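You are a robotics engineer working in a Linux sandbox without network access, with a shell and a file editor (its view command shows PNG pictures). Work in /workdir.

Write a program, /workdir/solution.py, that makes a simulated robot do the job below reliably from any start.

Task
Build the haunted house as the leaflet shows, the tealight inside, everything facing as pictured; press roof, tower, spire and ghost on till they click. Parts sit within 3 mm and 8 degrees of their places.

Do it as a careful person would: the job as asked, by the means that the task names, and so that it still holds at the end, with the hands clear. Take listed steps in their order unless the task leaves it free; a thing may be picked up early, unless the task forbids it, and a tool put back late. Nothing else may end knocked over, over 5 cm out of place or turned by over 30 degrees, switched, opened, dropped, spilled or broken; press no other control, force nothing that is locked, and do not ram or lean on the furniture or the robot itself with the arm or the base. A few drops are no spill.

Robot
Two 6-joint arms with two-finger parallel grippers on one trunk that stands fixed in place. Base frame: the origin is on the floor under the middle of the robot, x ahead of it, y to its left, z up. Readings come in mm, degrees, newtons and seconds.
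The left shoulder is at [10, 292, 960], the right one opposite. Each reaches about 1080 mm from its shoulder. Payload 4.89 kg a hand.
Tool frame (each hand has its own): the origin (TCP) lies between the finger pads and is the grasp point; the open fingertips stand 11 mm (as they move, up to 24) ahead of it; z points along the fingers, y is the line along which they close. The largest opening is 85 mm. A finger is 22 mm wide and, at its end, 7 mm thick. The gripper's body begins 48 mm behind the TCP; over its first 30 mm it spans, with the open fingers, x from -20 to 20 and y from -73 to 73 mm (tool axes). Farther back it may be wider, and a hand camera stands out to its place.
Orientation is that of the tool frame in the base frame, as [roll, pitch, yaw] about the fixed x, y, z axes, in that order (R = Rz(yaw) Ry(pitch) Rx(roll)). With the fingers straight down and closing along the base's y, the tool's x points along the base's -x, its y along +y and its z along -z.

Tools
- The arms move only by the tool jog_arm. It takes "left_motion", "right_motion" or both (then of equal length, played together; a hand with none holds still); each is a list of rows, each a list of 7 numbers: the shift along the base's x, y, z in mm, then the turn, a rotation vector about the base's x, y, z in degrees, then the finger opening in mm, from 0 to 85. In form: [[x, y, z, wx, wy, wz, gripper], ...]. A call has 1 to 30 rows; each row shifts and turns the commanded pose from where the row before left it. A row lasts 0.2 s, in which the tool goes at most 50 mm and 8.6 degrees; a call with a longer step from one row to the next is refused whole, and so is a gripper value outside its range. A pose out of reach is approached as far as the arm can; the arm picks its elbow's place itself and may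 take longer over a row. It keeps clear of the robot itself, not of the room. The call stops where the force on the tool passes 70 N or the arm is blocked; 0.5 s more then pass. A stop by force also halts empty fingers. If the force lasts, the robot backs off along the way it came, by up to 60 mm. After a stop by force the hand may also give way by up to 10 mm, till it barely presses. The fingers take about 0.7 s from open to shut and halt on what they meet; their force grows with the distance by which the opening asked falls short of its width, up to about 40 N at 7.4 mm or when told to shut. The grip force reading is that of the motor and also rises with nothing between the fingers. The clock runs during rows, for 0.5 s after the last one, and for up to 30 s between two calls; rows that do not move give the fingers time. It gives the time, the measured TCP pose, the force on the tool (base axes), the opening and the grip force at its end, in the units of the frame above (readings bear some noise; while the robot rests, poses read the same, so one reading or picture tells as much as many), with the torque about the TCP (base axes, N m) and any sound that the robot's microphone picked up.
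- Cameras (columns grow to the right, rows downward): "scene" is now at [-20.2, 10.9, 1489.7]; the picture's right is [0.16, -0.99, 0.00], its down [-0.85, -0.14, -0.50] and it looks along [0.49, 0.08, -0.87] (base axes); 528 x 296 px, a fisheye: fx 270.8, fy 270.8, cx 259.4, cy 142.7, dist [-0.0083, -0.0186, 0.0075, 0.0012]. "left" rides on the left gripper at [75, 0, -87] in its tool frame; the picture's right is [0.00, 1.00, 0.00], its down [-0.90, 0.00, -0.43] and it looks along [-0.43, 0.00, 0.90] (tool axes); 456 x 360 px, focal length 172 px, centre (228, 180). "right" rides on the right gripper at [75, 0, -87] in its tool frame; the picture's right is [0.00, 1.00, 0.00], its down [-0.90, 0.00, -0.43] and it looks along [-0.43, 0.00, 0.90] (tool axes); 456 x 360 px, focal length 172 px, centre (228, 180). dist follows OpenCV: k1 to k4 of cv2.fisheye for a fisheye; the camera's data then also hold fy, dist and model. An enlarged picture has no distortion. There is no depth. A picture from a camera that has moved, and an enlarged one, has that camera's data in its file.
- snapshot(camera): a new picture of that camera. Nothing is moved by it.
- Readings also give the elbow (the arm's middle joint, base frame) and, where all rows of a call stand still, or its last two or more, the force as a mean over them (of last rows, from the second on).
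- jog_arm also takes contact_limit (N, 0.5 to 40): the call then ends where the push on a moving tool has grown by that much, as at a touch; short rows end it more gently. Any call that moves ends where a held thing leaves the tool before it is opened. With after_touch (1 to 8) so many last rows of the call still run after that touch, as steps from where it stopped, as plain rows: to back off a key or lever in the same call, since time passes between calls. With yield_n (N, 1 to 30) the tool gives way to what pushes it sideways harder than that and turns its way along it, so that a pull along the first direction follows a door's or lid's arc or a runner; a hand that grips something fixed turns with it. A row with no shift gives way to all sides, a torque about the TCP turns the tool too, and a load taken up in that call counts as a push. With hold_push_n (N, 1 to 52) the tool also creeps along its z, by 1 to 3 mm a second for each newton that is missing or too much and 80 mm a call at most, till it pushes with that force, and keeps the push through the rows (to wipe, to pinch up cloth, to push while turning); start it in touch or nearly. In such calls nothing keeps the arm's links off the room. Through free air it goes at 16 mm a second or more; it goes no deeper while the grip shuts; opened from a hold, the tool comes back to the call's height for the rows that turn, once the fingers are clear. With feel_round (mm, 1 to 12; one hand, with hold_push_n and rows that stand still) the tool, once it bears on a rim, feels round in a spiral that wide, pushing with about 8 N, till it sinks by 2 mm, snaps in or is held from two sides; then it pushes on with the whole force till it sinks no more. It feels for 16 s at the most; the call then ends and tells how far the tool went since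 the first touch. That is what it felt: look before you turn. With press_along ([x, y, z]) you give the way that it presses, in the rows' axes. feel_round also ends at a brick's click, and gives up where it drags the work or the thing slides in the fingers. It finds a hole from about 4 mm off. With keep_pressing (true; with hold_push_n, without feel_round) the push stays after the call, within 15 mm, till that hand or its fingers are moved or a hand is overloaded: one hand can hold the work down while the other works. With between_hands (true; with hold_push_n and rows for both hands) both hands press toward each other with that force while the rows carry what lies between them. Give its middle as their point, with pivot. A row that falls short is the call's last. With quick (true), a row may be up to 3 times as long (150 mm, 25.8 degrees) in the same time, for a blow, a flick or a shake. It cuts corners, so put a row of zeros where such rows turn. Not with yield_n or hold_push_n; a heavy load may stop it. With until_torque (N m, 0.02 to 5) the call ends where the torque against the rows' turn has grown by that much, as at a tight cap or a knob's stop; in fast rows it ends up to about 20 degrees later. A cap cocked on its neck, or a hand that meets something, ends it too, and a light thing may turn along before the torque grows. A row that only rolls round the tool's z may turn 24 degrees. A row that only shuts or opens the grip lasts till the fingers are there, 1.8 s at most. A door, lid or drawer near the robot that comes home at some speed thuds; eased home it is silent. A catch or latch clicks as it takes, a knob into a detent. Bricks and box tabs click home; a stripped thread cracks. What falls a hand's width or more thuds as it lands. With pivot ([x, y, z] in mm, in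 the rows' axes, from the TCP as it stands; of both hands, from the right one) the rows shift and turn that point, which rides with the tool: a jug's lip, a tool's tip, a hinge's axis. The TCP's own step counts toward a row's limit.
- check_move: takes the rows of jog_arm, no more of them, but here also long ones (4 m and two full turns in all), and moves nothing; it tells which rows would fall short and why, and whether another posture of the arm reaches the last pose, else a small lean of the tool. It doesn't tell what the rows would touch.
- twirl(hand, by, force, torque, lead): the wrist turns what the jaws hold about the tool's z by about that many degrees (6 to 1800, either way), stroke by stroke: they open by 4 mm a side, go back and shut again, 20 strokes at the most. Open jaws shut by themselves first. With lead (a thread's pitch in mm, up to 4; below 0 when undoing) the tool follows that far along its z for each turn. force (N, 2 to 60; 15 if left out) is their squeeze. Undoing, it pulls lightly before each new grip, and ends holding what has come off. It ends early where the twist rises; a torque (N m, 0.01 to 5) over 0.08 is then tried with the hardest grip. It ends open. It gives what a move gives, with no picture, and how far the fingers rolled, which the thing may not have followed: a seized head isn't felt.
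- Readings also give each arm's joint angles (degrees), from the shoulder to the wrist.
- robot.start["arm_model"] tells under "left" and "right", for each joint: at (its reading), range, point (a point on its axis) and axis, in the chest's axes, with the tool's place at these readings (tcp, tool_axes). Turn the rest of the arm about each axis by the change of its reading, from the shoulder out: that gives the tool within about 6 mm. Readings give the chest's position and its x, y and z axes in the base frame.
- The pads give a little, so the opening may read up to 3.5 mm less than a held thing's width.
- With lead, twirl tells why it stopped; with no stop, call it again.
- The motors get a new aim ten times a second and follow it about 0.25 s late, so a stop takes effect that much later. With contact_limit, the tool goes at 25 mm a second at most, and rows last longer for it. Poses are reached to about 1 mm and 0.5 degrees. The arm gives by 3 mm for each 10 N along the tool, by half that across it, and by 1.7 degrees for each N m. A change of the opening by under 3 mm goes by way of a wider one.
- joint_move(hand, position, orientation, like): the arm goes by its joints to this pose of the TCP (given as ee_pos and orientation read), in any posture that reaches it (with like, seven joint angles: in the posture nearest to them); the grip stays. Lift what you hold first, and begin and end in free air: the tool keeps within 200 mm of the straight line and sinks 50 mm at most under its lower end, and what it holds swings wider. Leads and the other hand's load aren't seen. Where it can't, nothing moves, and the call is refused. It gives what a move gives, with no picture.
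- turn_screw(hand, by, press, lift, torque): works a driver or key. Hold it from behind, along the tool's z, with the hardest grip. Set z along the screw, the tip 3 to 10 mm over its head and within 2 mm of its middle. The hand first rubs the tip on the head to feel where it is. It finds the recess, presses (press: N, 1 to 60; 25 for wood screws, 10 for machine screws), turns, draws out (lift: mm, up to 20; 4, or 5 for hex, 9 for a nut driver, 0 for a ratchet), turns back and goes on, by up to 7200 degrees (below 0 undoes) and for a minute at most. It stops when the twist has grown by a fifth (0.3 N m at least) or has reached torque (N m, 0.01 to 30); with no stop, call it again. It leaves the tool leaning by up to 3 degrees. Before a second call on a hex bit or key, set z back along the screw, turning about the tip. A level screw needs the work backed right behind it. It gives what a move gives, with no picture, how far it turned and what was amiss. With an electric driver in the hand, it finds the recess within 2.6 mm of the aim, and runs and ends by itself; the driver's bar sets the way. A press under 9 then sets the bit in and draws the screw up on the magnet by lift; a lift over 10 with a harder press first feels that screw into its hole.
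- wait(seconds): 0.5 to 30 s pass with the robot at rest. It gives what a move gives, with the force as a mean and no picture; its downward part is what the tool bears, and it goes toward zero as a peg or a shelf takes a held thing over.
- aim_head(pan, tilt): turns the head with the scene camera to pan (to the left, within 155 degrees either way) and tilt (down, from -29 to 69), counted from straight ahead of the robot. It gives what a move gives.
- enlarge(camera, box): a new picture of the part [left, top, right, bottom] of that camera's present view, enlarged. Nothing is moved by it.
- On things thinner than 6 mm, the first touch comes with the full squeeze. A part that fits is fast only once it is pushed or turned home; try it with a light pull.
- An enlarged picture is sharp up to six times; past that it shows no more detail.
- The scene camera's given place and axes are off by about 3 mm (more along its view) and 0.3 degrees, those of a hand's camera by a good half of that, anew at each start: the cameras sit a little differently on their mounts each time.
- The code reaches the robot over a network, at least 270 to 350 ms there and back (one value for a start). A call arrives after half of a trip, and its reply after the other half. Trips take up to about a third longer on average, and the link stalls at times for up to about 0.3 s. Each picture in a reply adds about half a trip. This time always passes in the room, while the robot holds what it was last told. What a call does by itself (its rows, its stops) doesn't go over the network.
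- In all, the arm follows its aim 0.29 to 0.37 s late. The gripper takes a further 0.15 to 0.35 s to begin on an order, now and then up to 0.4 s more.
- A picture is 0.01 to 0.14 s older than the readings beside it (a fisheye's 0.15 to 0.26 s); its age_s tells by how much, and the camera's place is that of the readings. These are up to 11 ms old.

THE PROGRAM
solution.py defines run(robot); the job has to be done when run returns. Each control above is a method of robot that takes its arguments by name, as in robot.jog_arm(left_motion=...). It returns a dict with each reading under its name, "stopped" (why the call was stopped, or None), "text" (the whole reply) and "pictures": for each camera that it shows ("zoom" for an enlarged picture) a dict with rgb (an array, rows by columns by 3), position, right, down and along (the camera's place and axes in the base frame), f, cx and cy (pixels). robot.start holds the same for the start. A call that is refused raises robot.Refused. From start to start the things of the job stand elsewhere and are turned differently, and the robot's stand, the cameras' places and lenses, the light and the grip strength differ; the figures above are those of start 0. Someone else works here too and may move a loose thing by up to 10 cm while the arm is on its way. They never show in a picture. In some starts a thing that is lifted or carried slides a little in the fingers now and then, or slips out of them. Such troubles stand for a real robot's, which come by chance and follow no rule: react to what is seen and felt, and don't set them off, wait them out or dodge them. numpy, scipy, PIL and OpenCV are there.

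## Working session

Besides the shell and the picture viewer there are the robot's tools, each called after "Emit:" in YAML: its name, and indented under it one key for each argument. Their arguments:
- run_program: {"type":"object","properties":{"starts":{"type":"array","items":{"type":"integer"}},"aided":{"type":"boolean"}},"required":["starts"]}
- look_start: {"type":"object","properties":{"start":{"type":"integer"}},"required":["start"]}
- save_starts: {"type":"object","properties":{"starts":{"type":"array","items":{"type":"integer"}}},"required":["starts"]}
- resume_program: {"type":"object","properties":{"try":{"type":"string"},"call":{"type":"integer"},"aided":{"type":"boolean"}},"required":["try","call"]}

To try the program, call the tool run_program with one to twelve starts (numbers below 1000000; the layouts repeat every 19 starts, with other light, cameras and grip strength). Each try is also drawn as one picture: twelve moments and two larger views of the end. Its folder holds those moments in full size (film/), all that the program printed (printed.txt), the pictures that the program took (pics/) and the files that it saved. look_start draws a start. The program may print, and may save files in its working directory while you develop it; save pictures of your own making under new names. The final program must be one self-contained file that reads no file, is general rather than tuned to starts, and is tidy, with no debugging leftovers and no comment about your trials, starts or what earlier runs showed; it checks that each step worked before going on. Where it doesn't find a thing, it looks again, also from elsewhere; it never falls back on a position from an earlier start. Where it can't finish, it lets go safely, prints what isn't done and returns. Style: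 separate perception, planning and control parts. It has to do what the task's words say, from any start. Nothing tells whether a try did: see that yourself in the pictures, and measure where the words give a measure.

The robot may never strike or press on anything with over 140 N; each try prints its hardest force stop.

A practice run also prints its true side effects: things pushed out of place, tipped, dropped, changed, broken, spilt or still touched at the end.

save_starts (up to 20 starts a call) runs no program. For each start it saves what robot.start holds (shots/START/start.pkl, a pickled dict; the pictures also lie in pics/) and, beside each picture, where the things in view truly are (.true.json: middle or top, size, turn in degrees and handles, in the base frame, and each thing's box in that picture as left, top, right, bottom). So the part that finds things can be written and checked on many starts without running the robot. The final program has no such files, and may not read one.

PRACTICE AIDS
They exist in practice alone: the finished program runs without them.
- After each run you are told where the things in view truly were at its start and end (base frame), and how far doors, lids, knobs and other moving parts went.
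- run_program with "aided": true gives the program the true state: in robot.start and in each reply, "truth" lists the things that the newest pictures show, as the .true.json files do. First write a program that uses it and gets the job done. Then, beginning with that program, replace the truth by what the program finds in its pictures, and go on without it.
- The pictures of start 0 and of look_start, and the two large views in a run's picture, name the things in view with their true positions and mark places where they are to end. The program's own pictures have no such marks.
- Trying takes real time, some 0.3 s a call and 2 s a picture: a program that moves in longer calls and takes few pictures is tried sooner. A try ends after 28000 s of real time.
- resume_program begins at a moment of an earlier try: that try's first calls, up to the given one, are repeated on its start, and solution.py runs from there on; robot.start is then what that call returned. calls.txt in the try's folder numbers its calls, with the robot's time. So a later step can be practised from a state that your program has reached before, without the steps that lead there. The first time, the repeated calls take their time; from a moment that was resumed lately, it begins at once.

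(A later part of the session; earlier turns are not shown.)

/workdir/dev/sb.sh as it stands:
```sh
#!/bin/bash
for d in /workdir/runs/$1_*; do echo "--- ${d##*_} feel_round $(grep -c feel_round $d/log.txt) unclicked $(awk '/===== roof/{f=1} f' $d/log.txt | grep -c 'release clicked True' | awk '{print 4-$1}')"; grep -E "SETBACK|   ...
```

Emit:
run_program:
  starts: [1,3,4,14]
  aided: true

```text
start 1: the program ran to its end; ended at 990 s after 342 calls; force stops 0; side effects: none; picture: runs/032_start1/film.png
truly, at the start (base frame, mm): house base middle [688.0, -236.0, 780.0], turned -102.0 degrees; door wall middle [688.0, -88.0, 778.0], turned -90.0 degrees; window wall middle [733.0, -88.0, 778.0], turned -90.0 degrees; window wall middle [778.0, -88.0, 778.0], turned -90.0 degrees; window wall middle [823.0, -88.0, 778.0], turned -90.0 degrees; battery tealight middle [589.0, -366.0, 757.0], turned 7.0 degrees; house roof middle [599.0, -486.0, 768.0], turned 34.0 degrees; house tower middle [807.0, -374.0, 762.0], turned 96.0 degrees; tower spire middle [542.0, -288.0, 770.0], turned -62.0 degrees; yard ghost middle [815.0, -163.0, 761.0], turned -174.0 degrees; grinning pumpkin middle [636.0, 72.0, 755.0], turned -76.0 degrees; top hat middle [631.0, 157.0, 753.0], turned -90.0 degrees; toy candle middle [738.0, 102.0, 770.0], turned -90.0 degrees; raven middle [610.0, 234.0, 757.0], turned -102.0 degrees; picket fence middle [781.0, 64.0, 766.0], turned -90.0 degrees; picket fence middle [781.0, 140.0, 766.0], turned -90.0 degrees
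truly, at the end (base frame, mm): house base middle [715.0, -319.0, 780.0], turned -105.0 degrees; door wall middle [733.0, -222.0, 748.0], turned -104.0 degrees; window wall middle [740.0, -267.0, 785.0], turned 165.0 degrees; window wall middle [762.0, -307.0, 785.0], turned -105.0 degrees; window wall middle [722.0, -330.0, 785.0], turned 165.0 degrees; battery tealight middle [730.0, -299.0, 767.0], turned -8.0 degrees; house roof middle [599.0, -486.0, 768.0], turned 34.0 degrees; house tower middle [807.0, -374.0, 762.0], turned 96.0 degrees; tower spire middle [542.0, -288.0, 770.0], turned -62.0 degrees; yard ghost middle [815.0, -163.0, 761.0], turned -174.0 degrees; raven middle [610.0, 234.0, 757.0], turned -102.0 degrees; top hat middle [631.0, 157.0, 753.0], turned -90.0 degrees
Not fitted: door wall, roof, tower, spire, ghost. Last setbacks: the door wall is not where it was; the door wall is not where it was.
CHECK [('door wall', ([34.0, 68.0, -37.0], 1, 90)), ('roof', ([-132.0, -188.0, -74.0], -41, 0)), ('tower', ([76.0, -76.0, -123.0], 21, 0)), ('spire', ([-189.0, 10.0, -161.0], 0, 0)), ('ghost', ([142.0, 198.0, -10.0], -69, 0))]

start 3: the program ran to its end; ended at 1298 s after 581 calls; force stops 0; side effects: none; picture: runs/032_start3/film.png
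truly, at the start (base frame, mm): house base middle [561.0, -253.0, 780.0], turned 61.0 degrees; door wall middle [539.0, -88.0, 778.0], turned -90.0 degrees; window wall middle [584.0, -88.0, 778.0], turned -90.0 degrees; window wall middle [629.0, -88.0, 778.0], turned -90.0 degrees; window wall middle [674.0, -88.0, 778.0], turned -90.0 degrees; battery tealight middle [536.0, 3.0, 757.0], turned 10.0 degrees; house roof middle [684.0, -426.0, 768.0], turned 83.0 degrees; house tower middle [464.0, -42.0, 762.0], turned 96.0 degrees; tower spire middle [541.0, -430.0, 770.0], turned 133.0 degrees; yard ghost middle [729.0, -148.0, 761.0], turned -53.0 degrees; picket fence middle [631.0, 64.0, 766.0], turned -90.0 degrees; grave cross middle [686.0, 64.0, 779.0], turned -90.0 degrees; toy candle middle [588.0, 102.0, 770.0], turned -90.0 degrees; grinning pumpkin middle [486.0, 72.0, 755.0], turned -76.0 degrees; picket fence middle [631.0, 140.0, 766.0], turned -90.0 degrees; gravestone middle [686.0, 140.0, 776.0], turned -90.0 degrees
truly, at the end (base frame, mm): house base middle [549.0, -267.0, 780.0], turned 59.0 degrees; door wall middle [557.0, -299.0, 785.0], turned -121.0 degrees; window wall middle [511.0, -310.0, 785.0], turned 149.0 degrees; window wall middle [499.0, -265.0, 785.0], turned -121.0 degrees; window wall middle [545.0, -254.0, 785.0], turned 149.0 degrees; battery tealight middle [529.0, -282.0, 767.0], turned -67.0 degrees; house roof middle [528.0, -282.0, 842.0], turned 59.0 degrees; house tower middle [528.0, -282.0, 885.0], turned 149.0 degrees; tower spire middle [528.0, -282.0, 931.0], turned -153.0 degrees; yard ghost middle [602.0, -238.0, 771.0], turned 59.0 degrees; raven middle [460.0, 234.0, 757.0], turned -102.0 degrees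; graveyard plinth middle [601.0, 307.0, 771.0], turned -90.0 degrees; arm bone middle [665.0, 455.0, 768.0], turned 180.0 degrees; arm bone middle [665.0, 493.0, 768.0], turned 180.0 degrees; leg bone middle [664.0, 531.0, 767.0], turned -180.0 degrees; top hat middle [481.0, 157.0, 753.0], turned -90.0 degrees
The haunted house is built.
CHECK ok

start 4: the program ran to its end; ended at 1659 s after 688 calls; force stops 0; side effects: none; picture: runs/032_start4/film.png
truly, at the start (base frame, mm): house base middle [735.0, -320.0, 780.0], turned 92.0 degrees; door wall middle [688.0, -188.0, 778.0], turned -90.0 degrees; window wall middle [733.0, -188.0, 778.0], turned -90.0 degrees; window wall middle [778.0, -188.0, 778.0], turned -90.0 degrees; window wall middle [823.0, -188.0, 778.0], turned -90.0 degrees; battery tealight middle [610.0, -175.0, 757.0], turned 158.0 degrees; house roof middle [776.0, -534.0, 768.0], turned 0.0 degrees; house tower middle [592.0, -493.0, 762.0], turned 70.0 degrees; tower spire middle [643.0, -597.0, 770.0], turned -119.0 degrees; yard ghost middle [931.0, -334.0, 761.0], turned 0.0 degrees; grinning pumpkin middle [636.0, -28.0, 755.0], turned -76.0 degrees; top hat middle [631.0, 57.0, 753.0], turned -90.0 degrees; toy candle middle [738.0, 2.0, 770.0], turned -90.0 degrees; raven middle [610.0, 134.0, 757.0], turned -102.0 degrees; picket fence middle [781.0, -36.0, 766.0], turned -90.0 degrees; picket fence middle [781.0, 40.0, 766.0], turned -90.0 degrees
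truly, at the end (base frame, mm): house base middle [735.0, -321.0, 780.0], turned 93.0 degrees; door wall middle [759.0, -344.0, 785.0], turned -87.0 degrees; window wall middle [728.0, -379.0, 785.0], turned -177.0 degrees; window wall middle [693.0, -348.0, 785.0], turned 93.0 degrees; window wall middle [725.0, -313.0, 785.0], turned -177.0 degrees; battery tealight middle [726.0, -345.0, 767.0], turned 146.0 degrees; house roof middle [727.0, -346.0, 842.0], turned 2.0 degrees; house tower middle [727.0, -346.0, 885.0], turned 93.0 degrees; tower spire middle [727.0, -346.0, 931.0], turned 174.0 degrees; yard ghost middle [764.0, -268.0, 771.0], turned 93.0 degrees; raven middle [610.0, 134.0, 757.0], turned -102.0 degrees
The haunted house is built.
CHECK ok

start 14: the program ran to its end; ended at 1341 s after 609 calls; force stops 0; side effects: none; picture: runs/032_start14/film.png
truly, at the start (base frame, mm): house base middle [671.0, -274.0, 780.0], turned 143.0 degrees; door wall middle [639.0, -88.0, 778.0], turned -90.0 degrees; window wall middle [684.0, -88.0, 778.0], turned -90.0 degrees; window wall middle [729.0, -88.0, 778.0], turned -90.0 degrees; window wall middle [774.0, -88.0, 778.0], turned -90.0 degrees; battery tealight middle [487.0, -166.0, 757.0], turned 73.0 degrees; house roof middle [795.0, -462.0, 768.0], turned 68.0 degrees; house tower middle [590.0, -425.0, 762.0], turned 18.0 degrees; tower spire middle [515.0, -457.0, 770.0], turned 94.0 degrees; yard ghost middle [527.0, -321.0, 761.0], turned -106.0 degrees; grinning pumpkin middle [586.0, 72.0, 755.0], turned -76.0 degrees; toy candle middle [688.0, 102.0, 770.0], turned -90.0 degrees; picket fence middle [731.0, 64.0, 766.0], turned -90.0 degrees; top hat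 middle [581.0, 157.0, 753.0], turned -90.0 degrees; grave cross middle [786.0, 64.0, 779.0], turned -90.0 degrees; picket fence middle [731.0, 140.0, 766.0], turned -90.0 degrees
truly, at the end (base frame, mm): house base middle [640.0, -309.0, 780.0], turned 139.0 degrees; door wall middle [673.0, -307.0, 785.0], turned 139.0 degrees; window wall middle [676.0, -354.0, 785.0], turned -131.0 degrees; window wall middle [629.0, -358.0, 785.0], turned 139.0 degrees; window wall middle [626.0, -311.0, 785.0], turned -131.0 degrees; battery tealight middle [651.0, -332.0, 767.0], turned -28.0 degrees; house roof middle [652.0, -333.0, 842.0], turned -41.0 degrees; house tower middle [652.0, -333.0, 885.0], turned -131.0 degrees; tower spire middle [652.0, -333.0, 931.0], turned 101.0 degrees; yard ghost middle [621.0, -252.0, 771.0], turned 139.0 degrees; raven middle [560.0, 234.0, 757.0], turned -102.0 degrees; graveyard plinth middle [701.0, 307.0, 771.0], turned -90.0 degrees; top hat middle [581.0, 157.0, 753.0], turned -90.0 degrees; grinning pumpkin middle [586.0, 72.0, 755.0], turned -76.0 degrees
The haunted house is built.
CHECK ok
```

```bash
cd /workdir; dev/sb.sh 032 | sed 's/stopped in row [0-9]* (right hand): //; s/^  locate/  loc/' | cut -c1-125; for s in 1 3 14; do echo "== $s base track"; awk '/SETBACK|=====/{m=substr($0,1,50)} /rest base|standing base/{s=$0; sub(/.*base [0-9.]* ?\[/,"",s); split(s,a," "); if ($1=="rest" && ((a[1]-x)^2+(a[2]-y)^2>16)) {print a[1],a[2],a[5], m; x=a[1]; y=a[2]}}' runs/032_start$s/log.txt; done; grep -h gripped runs/032_start4/log.txt | tr '\n' ';'
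```

```text
--- start1 feel_round 1 unclicked 4
!!! SETBACK 364.7 TEST drop door wall at 37
  loc door wall 4.0s ('[698.9 -214.0 748.6 yaw 76.3 tilt 90.4]', [732.9, -222.3, 748.4]
!!! SETBACK 477.1 the door wall is not where it was
  loc door wall 3.4s ('[699.0 -214.1 748.4 yaw 76.5 tilt 90.1]', [733.0, -222.3, 748.3]
!!! SETBACK 580.3 the door wall is not where it was
  loc door wall 3.3s ('[698.9 -214.0 748.8 yaw 76.3 tilt 90.5]', [732.9, -222.4, 748.5]
!!! SETBACK 684.2 the door wall is not where it was
  loc door wall 3.2s ('[699.1 -213.9 748.1 yaw -103.8 tilt 89.9]', [733.0, -222.2, 748.1]
!!! SETBACK 767.9 the door wall is not where it was
  loc door wall 3.9s ('[699.1 -214.1 748.4 yaw 76.3 tilt 90.1]', [733.1, -222.4, 748.4]
!!! SETBACK 873.1 the door wall is not where it was
  loc door wall 3.7s ('[698.9 -213.9 748.5 yaw 76.4 tilt 90.4]', [732.9, -222.2, 748.3]
!!! SETBACK 982.5 the door wall is not where it was
--- start14 feel_round 2 unclicked 0
!!! SETBACK 103.6 the base is not where it was
!!! SETBACK 363.2 the held thing left the tool
  loc window wall 4.1s ('[705.4 -266.8 752.2 yaw 88.8 tilt 96.1]', [740.2, -268.0, 748.5]
!!! SETBACK 478.5 the held thing left the tool
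  loc window wall 3.6s ('[751.4 -180.1 742.2 yaw -146.2 tilt 89.0]', [770.8, -209.2, 742.8]
!!! SETBACK 648.9 the hand has no room to place the window wall as it holds it
  loc window wall 3.9s ('[677.7 -357.1 749.6 yaw 49.0 tilt 0.0]', [677.7, -357.1, 784.6]
!!! SETBACK 746.0 TEST drop door wall at 77
  loc door wall 3.0s ('[667.2 -202.5 743.4 yaw -16.6 tilt 75.2]', [658.3, -235.1, 752.4]
!!! SETBACK 881.7 TEST drop roof at 23
  loc roof 6.6s False [([680.0, -356.0, 848.0], -22.0, 0)]
  loc roof 6.6s ('[679.9 -355.1 820.6 yaw 157.9 tilt 0.0]', [679.9, -355.1, 848.6]
!!! SETBACK 1057.2 TEST drop tower at 79
  loc tower 2.9s ('[674.1 -232.8 757.6 yaw -19.5 tilt 90.0]', [681.5, -212.0, 757.6]
--- start3 feel_round 1 unclicked 0
!!! SETBACK 329.1 TEST drop door wall at 18
  loc door wall 3.7s ('[596.0 -207.0 758.9 yaw -58.6 tilt 100.7]', [625.8, -189.8, 752.4]
  loc door wall 3.8s ('[679.1 -310.1 744.0 yaw 120.1 tilt 89.6]', [709.4, -292.5, 744.2]
!!! SETBACK 552.9 the base is not where it was
  loc door wall 3.5s ('[710.0 -290.3 743.4 yaw -118.8 tilt 89.1]', [740.7, -307.1, 744.0]
  loc door wall 3.5s ('[395.2 -395.6 743.3 yaw 91.7 tilt 89.2]', [430.2, -394.5, 743.8]
!!! SETBACK 822.3 TEST drop roof at 78
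  loc roof 6.9s ('[606.8 -366.0 739.9 yaw 25.0 tilt 0.0]', [606.8, -366.0, 767.9]
!!! SETBACK 1004.8 TEST drop tower at 72
  loc tower 2.8s ('[482.6 -245.1 757.2 yaw -115.1 tilt 90.3]', [462.7, -235.7, 757.1]
--- start4 feel_round 0 unclicked 0
!!! SETBACK 223.9 TEST drop window wall at 78
  loc window wall 3.3s ('[786.4 -272.8 758.2 yaw -91.0 tilt 103.8]', [820.4, -273.5, 749.9]
  loc window wall 4.1s ('[572.0 -322.9 743.6 yaw 33.3 tilt 90.8]', [591.2, -352.2, 743.1]
!!! SETBACK 407.6 the window wall is not between the fingers
  loc window wall 4.3s ('[571.9 -322.6 742.6 yaw 33.4 tilt 90.6]', [591.1, -351.8, 742.2]
  loc window wall 3.6s ('[565.8 -322.2 741.7 yaw -26.8 tilt 89.2]', [581.6, -291.0, 742.2]
!!! SETBACK 711.9 the held thing left the tool
  loc door wall 3.4s ('[733.4 -284.4 750.8 yaw 162.0 tilt 5.7]', [732.2, -287.6, 785.6]
!!! SETBACK 875.1 the held thing left the tool
  loc roof 6.0s ('[775.5 -534.3 740.7 yaw 1.1 tilt 0.0]', [775.5, -534.3, 768.7]
!!! SETBACK 955.6 the held thing left the tool
  loc roof 6.3s ('[740.4 -481.9 740.7 yaw 15.4 tilt 0.0]', [740.4, -481.9, 768.7]
!!! SETBACK 1123.8 the spire is not where it was
  loc spire 4.2s ('[620.3 -646.8 740.7 yaw -0.0 tilt 0.0]', [620.3, -646.8, 772.7]
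!!! SETBACK 1261.9 TEST drop spire at 52
  loc spire 3.7s ('[650.4 -420.7 765.4 yaw -8.0 tilt 112.8]', [653.8, -391.4, 753.0]
  loc spire 3.6s ('[605.1 -514.5 765.6 yaw 56.6 tilt 113.0]', [581.4, -497.0, 753.0]
  loc spire 4.5s ('[604.6 -498.6 740.7 yaw -0.0 tilt 0.0]', [604.6, -498.6, 772.7]
== 1 base track
685.8 -235.2 -102.4 
719.2 -319.6 -104.6 ===== tealight 69.1
714.6 -319.3 -105.3 ===== window wall 261.1
== 3 base track
558.6 -253.2 61.3 
562.9 -253.7 60.6 ===== door wall 481.3
552.1 -266.4 60.1 ===== door wall 711.3
== 14 base track
671.2 -272.9 142.8 
677.2 -330.1 -23.0 ===== tealight 70.5
657.8 -323.5 142.5 ===== tealight 145.2
651.2 -320.6 141.5 ===== window wall 523.9
642.0 -312.2 139.7 ===== window wall 523.9
  gripped tealight 37.8 41.6;  gripped window wall 4.8 39.4;  gripped window wall 4.6 38.9;  gripped window wall 56.4 41.5;  gripped window wall 55.9 42.3;  gripped window wall 56.0 42.3;  gripped window wall 4.8 39.2;  gripped door wall 4.9 39.4;  gripped door wall 4.8 38.6;  gripped roof 43.7 42.0;  gripped roof 43.5 41.9;  gripped roof 43.9 42.0;  gripped tower 34.2 41.5;  gripped spire 47.5 41.8;  gripped spire 47.5 41.3;  gripped spire 47.3 41.7;  gripped spire 47.6 42.2;  gripped spire 47.3 41.7;  gripped ghost 24.6 41.2;
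```

```bash
cd /workdir && awk '/TEST drop/{f=1} /SETBACK 580/{exit} f' runs/032_start1/log.txt | grep -v "standing\|resync\|examined" | cut -c1-200; echo; awk '/===== tealight 70/{f=1} /===== tealight 145/{exit} f' runs/032_start14/log.txt | grep -v "resync\|examined\|rest tea\|plan" | cut -c1-180; echo;  awk '/===== door wall 481/{f=1} /===== roof/{exit} f' runs/032_start3/log.txt | grep -v "resync\|examined\|rest door\|standing\|is_there\|route" | cut -c1-200
```

```text
!!! SETBACK 364.7 TEST drop door wall at 37
  release clicked False [([733.0, -222.0, 748.0], -104.0, 90)]
== review 372.4 ['door wall']
  rest door wall [730.7 -221.9 740.0 yaw 99.3 tilt 0.0] share 0.44 moved [0.32, 0.94, -0.0] -1.83 ov047 [([733.0, -222.0, 748.0], -104.0, 90)]
  locate door wall 4.0s ('[698.9 -214.0 748.6 yaw 76.3 tilt 90.4]', [732.9, -222.3, 748.4], ['ov048', 'ov049', 'ov050']) [([733.0, -222.0, 748.0], -104.0, 90)]
===== door wall 408.6
  plan seat door wall 0.3s None
  plan mat door wall 22.4s None
  plan mat door wall 0.1s ('tool', array([ 733., -222.,  759.,    0.,    0.,   76.]), 70, 85.0, 'to', array([ 578., -149.,  759.,   -0.,   -0.,   76.]), 'tilt', 90, 'z', 748)
  rest door wall [699.0 -213.9 748.6 yaw 76.5 tilt 90.4] share 0.81 moved [0.09, 0.16, 0.0] 0.11 ov051 [([733.0, -222.0, 748.0], -104.0, 90)]
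  plan seat door wall 0.3s None
  plan mat door wall 22.8s None
  plan mat door wall 0.1s ('tool', array([ 733., -222.,  759.,    0.,    0.,   76.]), 70, 85.0, 'to', array([ 578., -149.,  759.,    0.,   -0.,   76.]), 'tilt', 90, 'z', 748)
    jog 477.1 {'contact_limit': 5} [733.2 -222.5 761.5 yaw 76.5 tilt 0.4] [0.7, -0.5, -0.7] 84.9  []
  rest door wall [699.0 -213.9 748.6 yaw 76.5 tilt 90.4] share 0.0 moved [0.0, 0.0, 0.0] 0.0 ov052 [([733.0, -222.0, 748.0], -104.0, 90)]
!!! SETBACK 477.1 the door wall is not where it was
== review 477.1 ['door wall']
  rest door wall [726.4 -221.9 740.0 yaw 104.5 tilt 0.0] share 0.42 moved [-2.88, 0.02, 0.0] 2.89 ov053 [([733.0, -222.0, 748.0], -104.0, 90)]
  locate door wall 3.4s ('[699.0 -214.1 748.4 yaw 76.5 tilt 90.1]', [733.0, -222.3, 748.3], ['ov054', 'ov055', 'ov056']) [([733.0, -222.0, 748.0], -104.0, 90)]
===== door wall 515.5
  plan seat door wall 0.2s None
  plan mat door wall 21.0s None
  plan mat door wall 0.1s ('tool', array([ 733., -222.,  759.,    0.,    0.,   76.]), 70, 85.0, 'to', array([ 578., -149.,  759.,   -0.,   -0.,   76.]), 'tilt', 90, 'z', 748)
  rest door wall [698.8 -213.8 748.4 yaw 76.2 tilt 90.1] share 0.81 moved [-0.22, 0.16, -0.0] -0.28 ov057 [([733.0, -222.0, 748.0], -104.0, 90)]
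  plan seat door wall 0.2s None
  plan mat door wall 21.4s None
  plan mat door wall 0.1s ('tool', array([ 733., -222.,  759.,    0.,    0.,   76.]), 70, 85.0, 'to', array([ 578., -149.,  759.,   -0.,   -0.,   76.]), 'tilt', 90, 'z', 748)
    jog 580.3 {'contact_limit': 5} [733.4 -223.0 764.1 yaw 76.1 tilt 0.2] [-0.2, 0.2, 0.5] 84.8  []
  rest door wall [698.8 -213.8 748.4 yaw 76.2 tilt 90.1] share 0.0 moved [0.0, 0.0, 0.0] 0.0 ov058 [([733.0, -222.0, 748.0], -104.0, 90)]

===== tealight 70.5
    jog 85.6 {'contact_limit': 5} [486.0 -164.3 772.7 yaw 29.8 tilt 0.2] [0.2, -1.0, 0.7] 54.3  []
    aligned [-0.64, 0.3, 0.17] [-0.02, -0.36, -0.3]
  fit take_hold [486.6 -165.4 740.4 yaw -0.0 tilt 0.0] share 0.73 change [0.03, -0.01, 0.0, -0.0, -0.0, -0.0] ov005
  gripped tealight 37.2 20.6
  route 0.1s [[487.0, -167.0, 874.0], [684.0, -296.0, 874.0]]
  held tealight share 0.73 slid [0.04, -0.06, -0.01, 0.02, -0.06, -0.0] ov006 [682.26, -294.65, 863.57] [([682.0, -295.0, 863.0], 6.0, 0)]
  rest base [672.6 -275.6 740.4 yaw 145.3 tilt 0.0] share 0.09 moved [2.3, -1.92, 0.0] 2.7 ov007 [([658.0, -324.0, 780.0], 142.0, 0)]
  standing base 0.14 [670.8 -328.9 740.4 yaw -24.6 tilt 0.0] 0.2s
  rest base [677.2 -330.1 740.4 yaw -23.0 tilt 0.0] share 0.18 moved [6.38, -1.18, -0.0] 1.55 ov008 [([658.0, -324.0, 780.0], 142.0, 0)]
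  standing base 0.14 [670.8 -328.9 740.4 yaw -23.8 tilt 0.0] 0.2s
!!! SETBACK 103.6 the base is not where it was
  held tealight share 0.72 slid [0.02, -0.01, -0.02, 0.02, -0.04, -0.0] ov009 [682.23, -294.64, 863.59] [([682.0, -295.0, 863.0], 6.0, 0)]
  route 0.0s [[684.0, -296.0, 874.0], [535.0, -184.0, 849.0]]
  route 0.0s [[684.0, -296.0, 880.0], [534.0, -184.0, 850.0]]
  held tealight share 0.76 slid [0.01, 0.07, 0.04, 0.0, -0.01, 0.0] ov010 [533.4, -182.91, 839.2] [([533.0, -183.0, 839.0], 36.0, 0)]
    jog 121.1 {'contact_limit': 5} [534.2 -183.2 777.2 yaw -7.1 tilt 0.6] [0.0, 0.3, 0.6] 37.2  []
    jog 123.9 {'contact_limit': 3} [534.2 -183.7 769.5 yaw -7.1 tilt 0.6] [-0.1, 0.5, 0.0] 37.2 TOUCH []
  release clicked False [([534.0, -183.0, 757.0], 36.0, 0)]
== review 131.7 []
  standing base 0.86 [657.5 -323.8 740.4 yaw 142.6 tilt 0.0] 1.3s

===== door wall 481.3
  plan seat door wall 0.5s ('tool', array([ 734., -278.,  764.,  -19.,   33.,   30.]), 56, 73, 'to', array([ 552., -276.,  849.,  -25.,  -45.,  -29.]), 'tilt', 0, 'z', 785)
  plan seat door wall 0.5s ('tool', array([ 734., -278.,  764.,  -19.,   33.,   30.]), 56, 73, 'to', array([ 552., -276.,  849.,  -25.,  -45.,  -29.]), 'tilt', 0, 'z', 785)
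    jog 498.8 {'contact_limit': 5} [735.2 -277.7 766.4 yaw 29.9 tilt 38.1] [-0.5, -0.8, 0.3] 73.1  []
    aligned [0.13, -0.03, -0.11] [0.22, 0.01, 0.06]
  fit take_hold [679.0 -310.2 744.0 yaw 120.2 tilt 89.6] share 0.7 change [-0.02, 0.0, -0.12, 0.0, 0.02, 0.0] ov056
  gripped door wall 55.9 36.4
  held door wall share 0.91 slid [2.17, -0.08, -1.29, -0.03, -4.9, 0.4] ov057 [568.12, -285.44, 878.83] [([569.0, -285.0, 879.0], -119.0, 1)]
  rest base [560.3 -252.9 739.9 yaw 60.6 tilt 0.0] share 0.98 moved [-0.13, 0.12, 0.0] -0.06 ov058 [([561.0, -252.0, 780.0], 61.0, 0)]
    jog 523.1 {'contact_limit': 5} [557.2 -276.5 889.6 yaw -29.4 tilt 46.4] [0.4, -0.5, -0.5] 55.9  []
    aligned [0.02, 0.07, -0.02] [-0.04, -0.23, -0.17]
    jog 526.7 {'contact_limit': 5} [555.2 -277.8 884.9 yaw -29.1 tilt 46.7] [0.3, -0.8, 0.5] 55.9 TOUCH []
  held door wall share 0.84 slid [-0.09, -0.07, -0.0, -0.01, -0.07, 0.04] ov059 [568.91, -285.02, 872.83] [([569.0, -285.0, 873.0], -119.0, 6)]
  rest base [560.5 -252.9 739.9 yaw 60.6 tilt 0.0] share 0.96 moved [0.19, -0.03, -0.0] 0.03 ov060 [([561.0, -252.0, 780.0], 61.0, 0)]
    jog 534.5 {'contact_limit': 5} [556.8 -276.2 889.7 yaw -29.0 tilt 46.6] [-0.2, -0.2, -0.5] 55.9  []
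    aligned [-0.01, -0.33, -0.2] [-0.05, 0.14, -0.2]
    jog 542.3 {'contact_limit': 5} [555.2 -276.4 884.8 yaw -29.1 tilt 46.7] [0.8, 0.0, 0.1] 55.9 TOUCH []
    jog 550.1 {'hold_push_n': 10, 'feel_round': 4, 'press_along': [0, 0, -1]} [557.9 -276.1 873.9 yaw -28.8 tilt 47.4] [-0.2, 0.3, 0.6] 55.9 TOUCH ['the right tool went since the first touch: [3.3, 0.
  held door wall share 0.84 slid [-0.02, 0.01, -0.06, -0.05, 0.06, 0.03] ov061 [570.83, -285.49, 873.46] [([571.0, -285.0, 874.0], -119.0, 5)]
  rest base [562.9 -253.7 739.9 yaw 60.6 tilt 0.0] share 0.29 moved [2.35, -0.84, 0.0] -0.01 ov062 [([560.0, -252.0, 810.0], 61.0, 1)]
  rest base [561.8 -253.6 739.9 yaw 59.8 tilt 0.0] share 0.37 moved [1.32, -0.73, 0.0] -0.86 ov063 [([560.0, -252.0, 810.0], 61.0, 1)]
!!! SETBACK 552.9 the base is not where it was
  held door wall share 0.88 slid [-0.01, -0.0, 0.02, -0.02, -0.02, 0.01] ov064 [570.54, -285.35, 873.89] [([571.0, -285.0, 874.0], -119.0, 5)]
  plan mat door wall 0.0s ('tool', array([ 558., -277.,  904.,  -23.,  -41.,  -29.]), 56, 73, 'to', array([ 698., -281.,  805.,  -23.,  -41.,  -29.]), 'tilt', 0, 'z', 740)
  held door wall share 0.9 slid [-0.06, -0.05, -0.01, 0.02, -0.03, -0.25] ov065 [709.24, -290.18, 815.3] [([710.0, -290.0, 815.0], -119.0, 6)]
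    jog 573.2 {'contact_limit': 5} [698.3 -282.0 811.6 yaw -29.3 tilt 46.5] [-0.9, 0.3, -0.6] 55.9  []
    jog 576.1 {'contact_limit': 3} [697.1 -281.2 804.9 yaw -29.3 tilt 46.6] [0.8, -1.1, -0.1] 55.9 TOUCH []
  release clicked False [([711.0, -289.0, 775.0], -119.0, 6)]
== review 583.5 []
  locate door wall 3.5s ('[710.0 -290.3 743.4 yaw -118.8 tilt 89.1]', [740.7, -307.1, 744.0], ['ov067', 'ov068', 'ov069']) [([741.0, -307.0, 744.0], -119.0, 90)]
===== door wall 621.0
  plan seat door wall 0.4s None
  plan mat door wall 8.0s ('tool', array([ 763., -319.,  762.,    0.,   -0.,  -29.]), 56, 73, 'to', array([ 455., -394.,  761.,    0.,    0.,    1.]), 'tilt', 89, 'z', 743)
  plan seat door wall 0.4s None
  plan mat door wall 8.1s ('tool', array([ 763., -320.,  762.,    0.,   -0.,  -29.]), 56, 73, 'to', array([ 455., -394.,  761.,    0.,    0.,    1.]), 'tilt', 89, 'z', 743)
    jog 656.1 {'contact_limit': 5} [764.8 -319.7 766.1 yaw -28.7 tilt 0.2] [-0.1, -0.6, 0.6] 72.7  []
    aligned [0.08, -0.17, -0.3] [-0.08, -0.07, -0.04]
  fit take_hold [710.4 -290.6 743.4 yaw -119.8 tilt 89.1] share 0.55 change [-0.21, 0.0, 0.16, 0.0, 1.02, -0.02] ov072
  gripped door wall 56.5 36.9
  held door wall share 0.71 slid [-0.18, 0.09, 0.97, 0.04, 2.14, -0.43] ov073 [430.8, -395.83, 849.37] [([430.0, -395.0, 850.0], -88.0, 91)]
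    jog 683.3 {'contact_limit': 5} [455.5 -392.7 768.7 yaw 2.0 tilt 1.9] [-0.6, -0.8, -0.4] 56.5  []
    jog 686.0 {'contact_limit': 3} [455.3 -393.3 762.5 yaw 2.0 tilt 1.8] [0.1, 0.0, -0.5] 56.5 TOUCH []
  release clicked False [([430.0, -394.0, 745.0], -88.0, 88)]
  locate door wall 3.5s ('[395.2 -395.6 743.3 yaw 91.7 tilt 89.2]', [430.2, -394.5, 743.8], ['ov075', 'ov076', 'ov077']) [([430.0, -394.0, 744.0], -88.0, 90)]
===== door wall 711.3
  plan seat door wall 0.4s ('tool', array([ 459., -394.,  764.,   -1.,   38.,    2.]), 56, 73, 'to', array([ 543., -289.,  849.,  -25.,  -45.,  -30.]), 'tilt', 0, 'z', 785)
  plan seat door wall 0.4s ('tool', array([ 459., -394.,  764.,   -1.,   38.,    2.]), 56, 73, 'to', array([ 543., -289.,  849.,  -25.,  -45.,  -30.]), 'tilt', 0, 'z', 785)
    jog 732.2 {'contact_limit': 5} [459.1 -394.4 765.8 yaw 1.8 tilt 38.1] [0.0, -0.1, 0.5] 73.2  []
    aligned [-0.33, -0.31, -0.02] [0.22, 0.0, 0.23]
  fit take_hold [395.1 -396.1 743.3 yaw 92.0 tilt 89.2] share 0.62 change [-0.57, -0.0, -0.07, -0.0, 0.37, 0.01] ov080
  gripped door wall 56.5 37.2
  held door wall share 0.69 slid [0.07, -0.12, -0.01, 0.0, 0.08, 0.04] ov081 [559.94, -300.46, 877.48] [([560.0, -300.0, 878.0], -119.0, 1)]
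  rest base [552.1 -266.4 739.9 yaw 60.1 tilt 0.0] share 0.96 moved [-0.06, 0.3, -0.0] -0.32 ov082 [([552.0, -266.0, 780.0], 60.0, 0)]
    jog 759.7 {'contact_limit': 5} [544.5 -289.6 888.2 yaw -30.4 tilt 51.0] [-0.3, -0.1, -0.4] 56.5  []
    aligned [-0.32, -0.07, 0.68] [-0.16, -0.26, 0.06]
    jog 765.9 {'contact_limit': 5} [544.5 -289.8 851.3 yaw -30.9 tilt 51.5] [-0.2, 0.6, -0.3] 56.5  []
    jog 767.7 {'contact_limit': 8} [544.6 -288.7 849.7 yaw -30.9 tilt 51.4] [0.1, 0.7, 0.2] 56.5  []
  release clicked False [([560.0, -298.0, 820.0], -120.0, 1)]
  rest base [551.7 -266.7 739.9 yaw 60.0 tilt 0.0] share 0.94 moved [-0.41, -0.35, -0.0] -0.04 ov083 [([552.0, -266.0, 780.0], 60.0, 0)]
```

```bash
cd /workdir && ls && wc -l src/*.py && cat dev/build.sh && cat dev/ed.py && cat dev/sb.sh
```

```text
__pycache__
dev
old
pics
runs
shots
solution.py
src
start0
  443 src/a_geometry.py
  157 src/b_fit.py
  441 src/c_colour.py
  297 src/d_plan.py
  566 src/e_control.py
 1904 total
#!/bin/bash
cd /workdir; cat src/a_geometry.py src/b_fit.py src/c_colour.py src/d_plan.py src/e_control.py > solution.py
[ "$1" = final ] || cat dev/debug.py >> solution.py
for f in "${@:2}"; do cat $f >> solution.py; done
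python3 -m py_compile solution.py
def sub(path, old, new, count=1):
    s = open(path).read()
    assert s.count(old) >= 1, (path, old)
    assert count != 1 or s.count(old) == 1, (path, old, s.count(old))
    open(path, 'w').write(s.replace(old, new))
def between(path, first, last, new):
    s = open(path).read()
    a = s.index(first); b = s.index(last, a) if last else len(s)
    open(path, 'w').write(s[:a] + new + s[b:])
A, B, C, D, E = (f'/workdir/src/{n}.py' for n in ('a_geometry', 'b_fit', 'c_colour', 'd_plan', 'e_control'))
G = '/workdir/dev/debug.py'
#!/bin/bash
for d in /workdir/runs/$1_*; do echo "--- ${d##*_} feel_round $(grep -c feel_round $d/log.txt) unclicked $(awk '/===== roof/{f=1} f' $d/log.txt | grep -c 'release clicked True' | awk '{print 4-$1}')"; grep -E "SETBACK|  locate" $d/log.txt | sed 's/; the commanded.*//; s/, \[.ov.*//' | cut -c1-160; done
```

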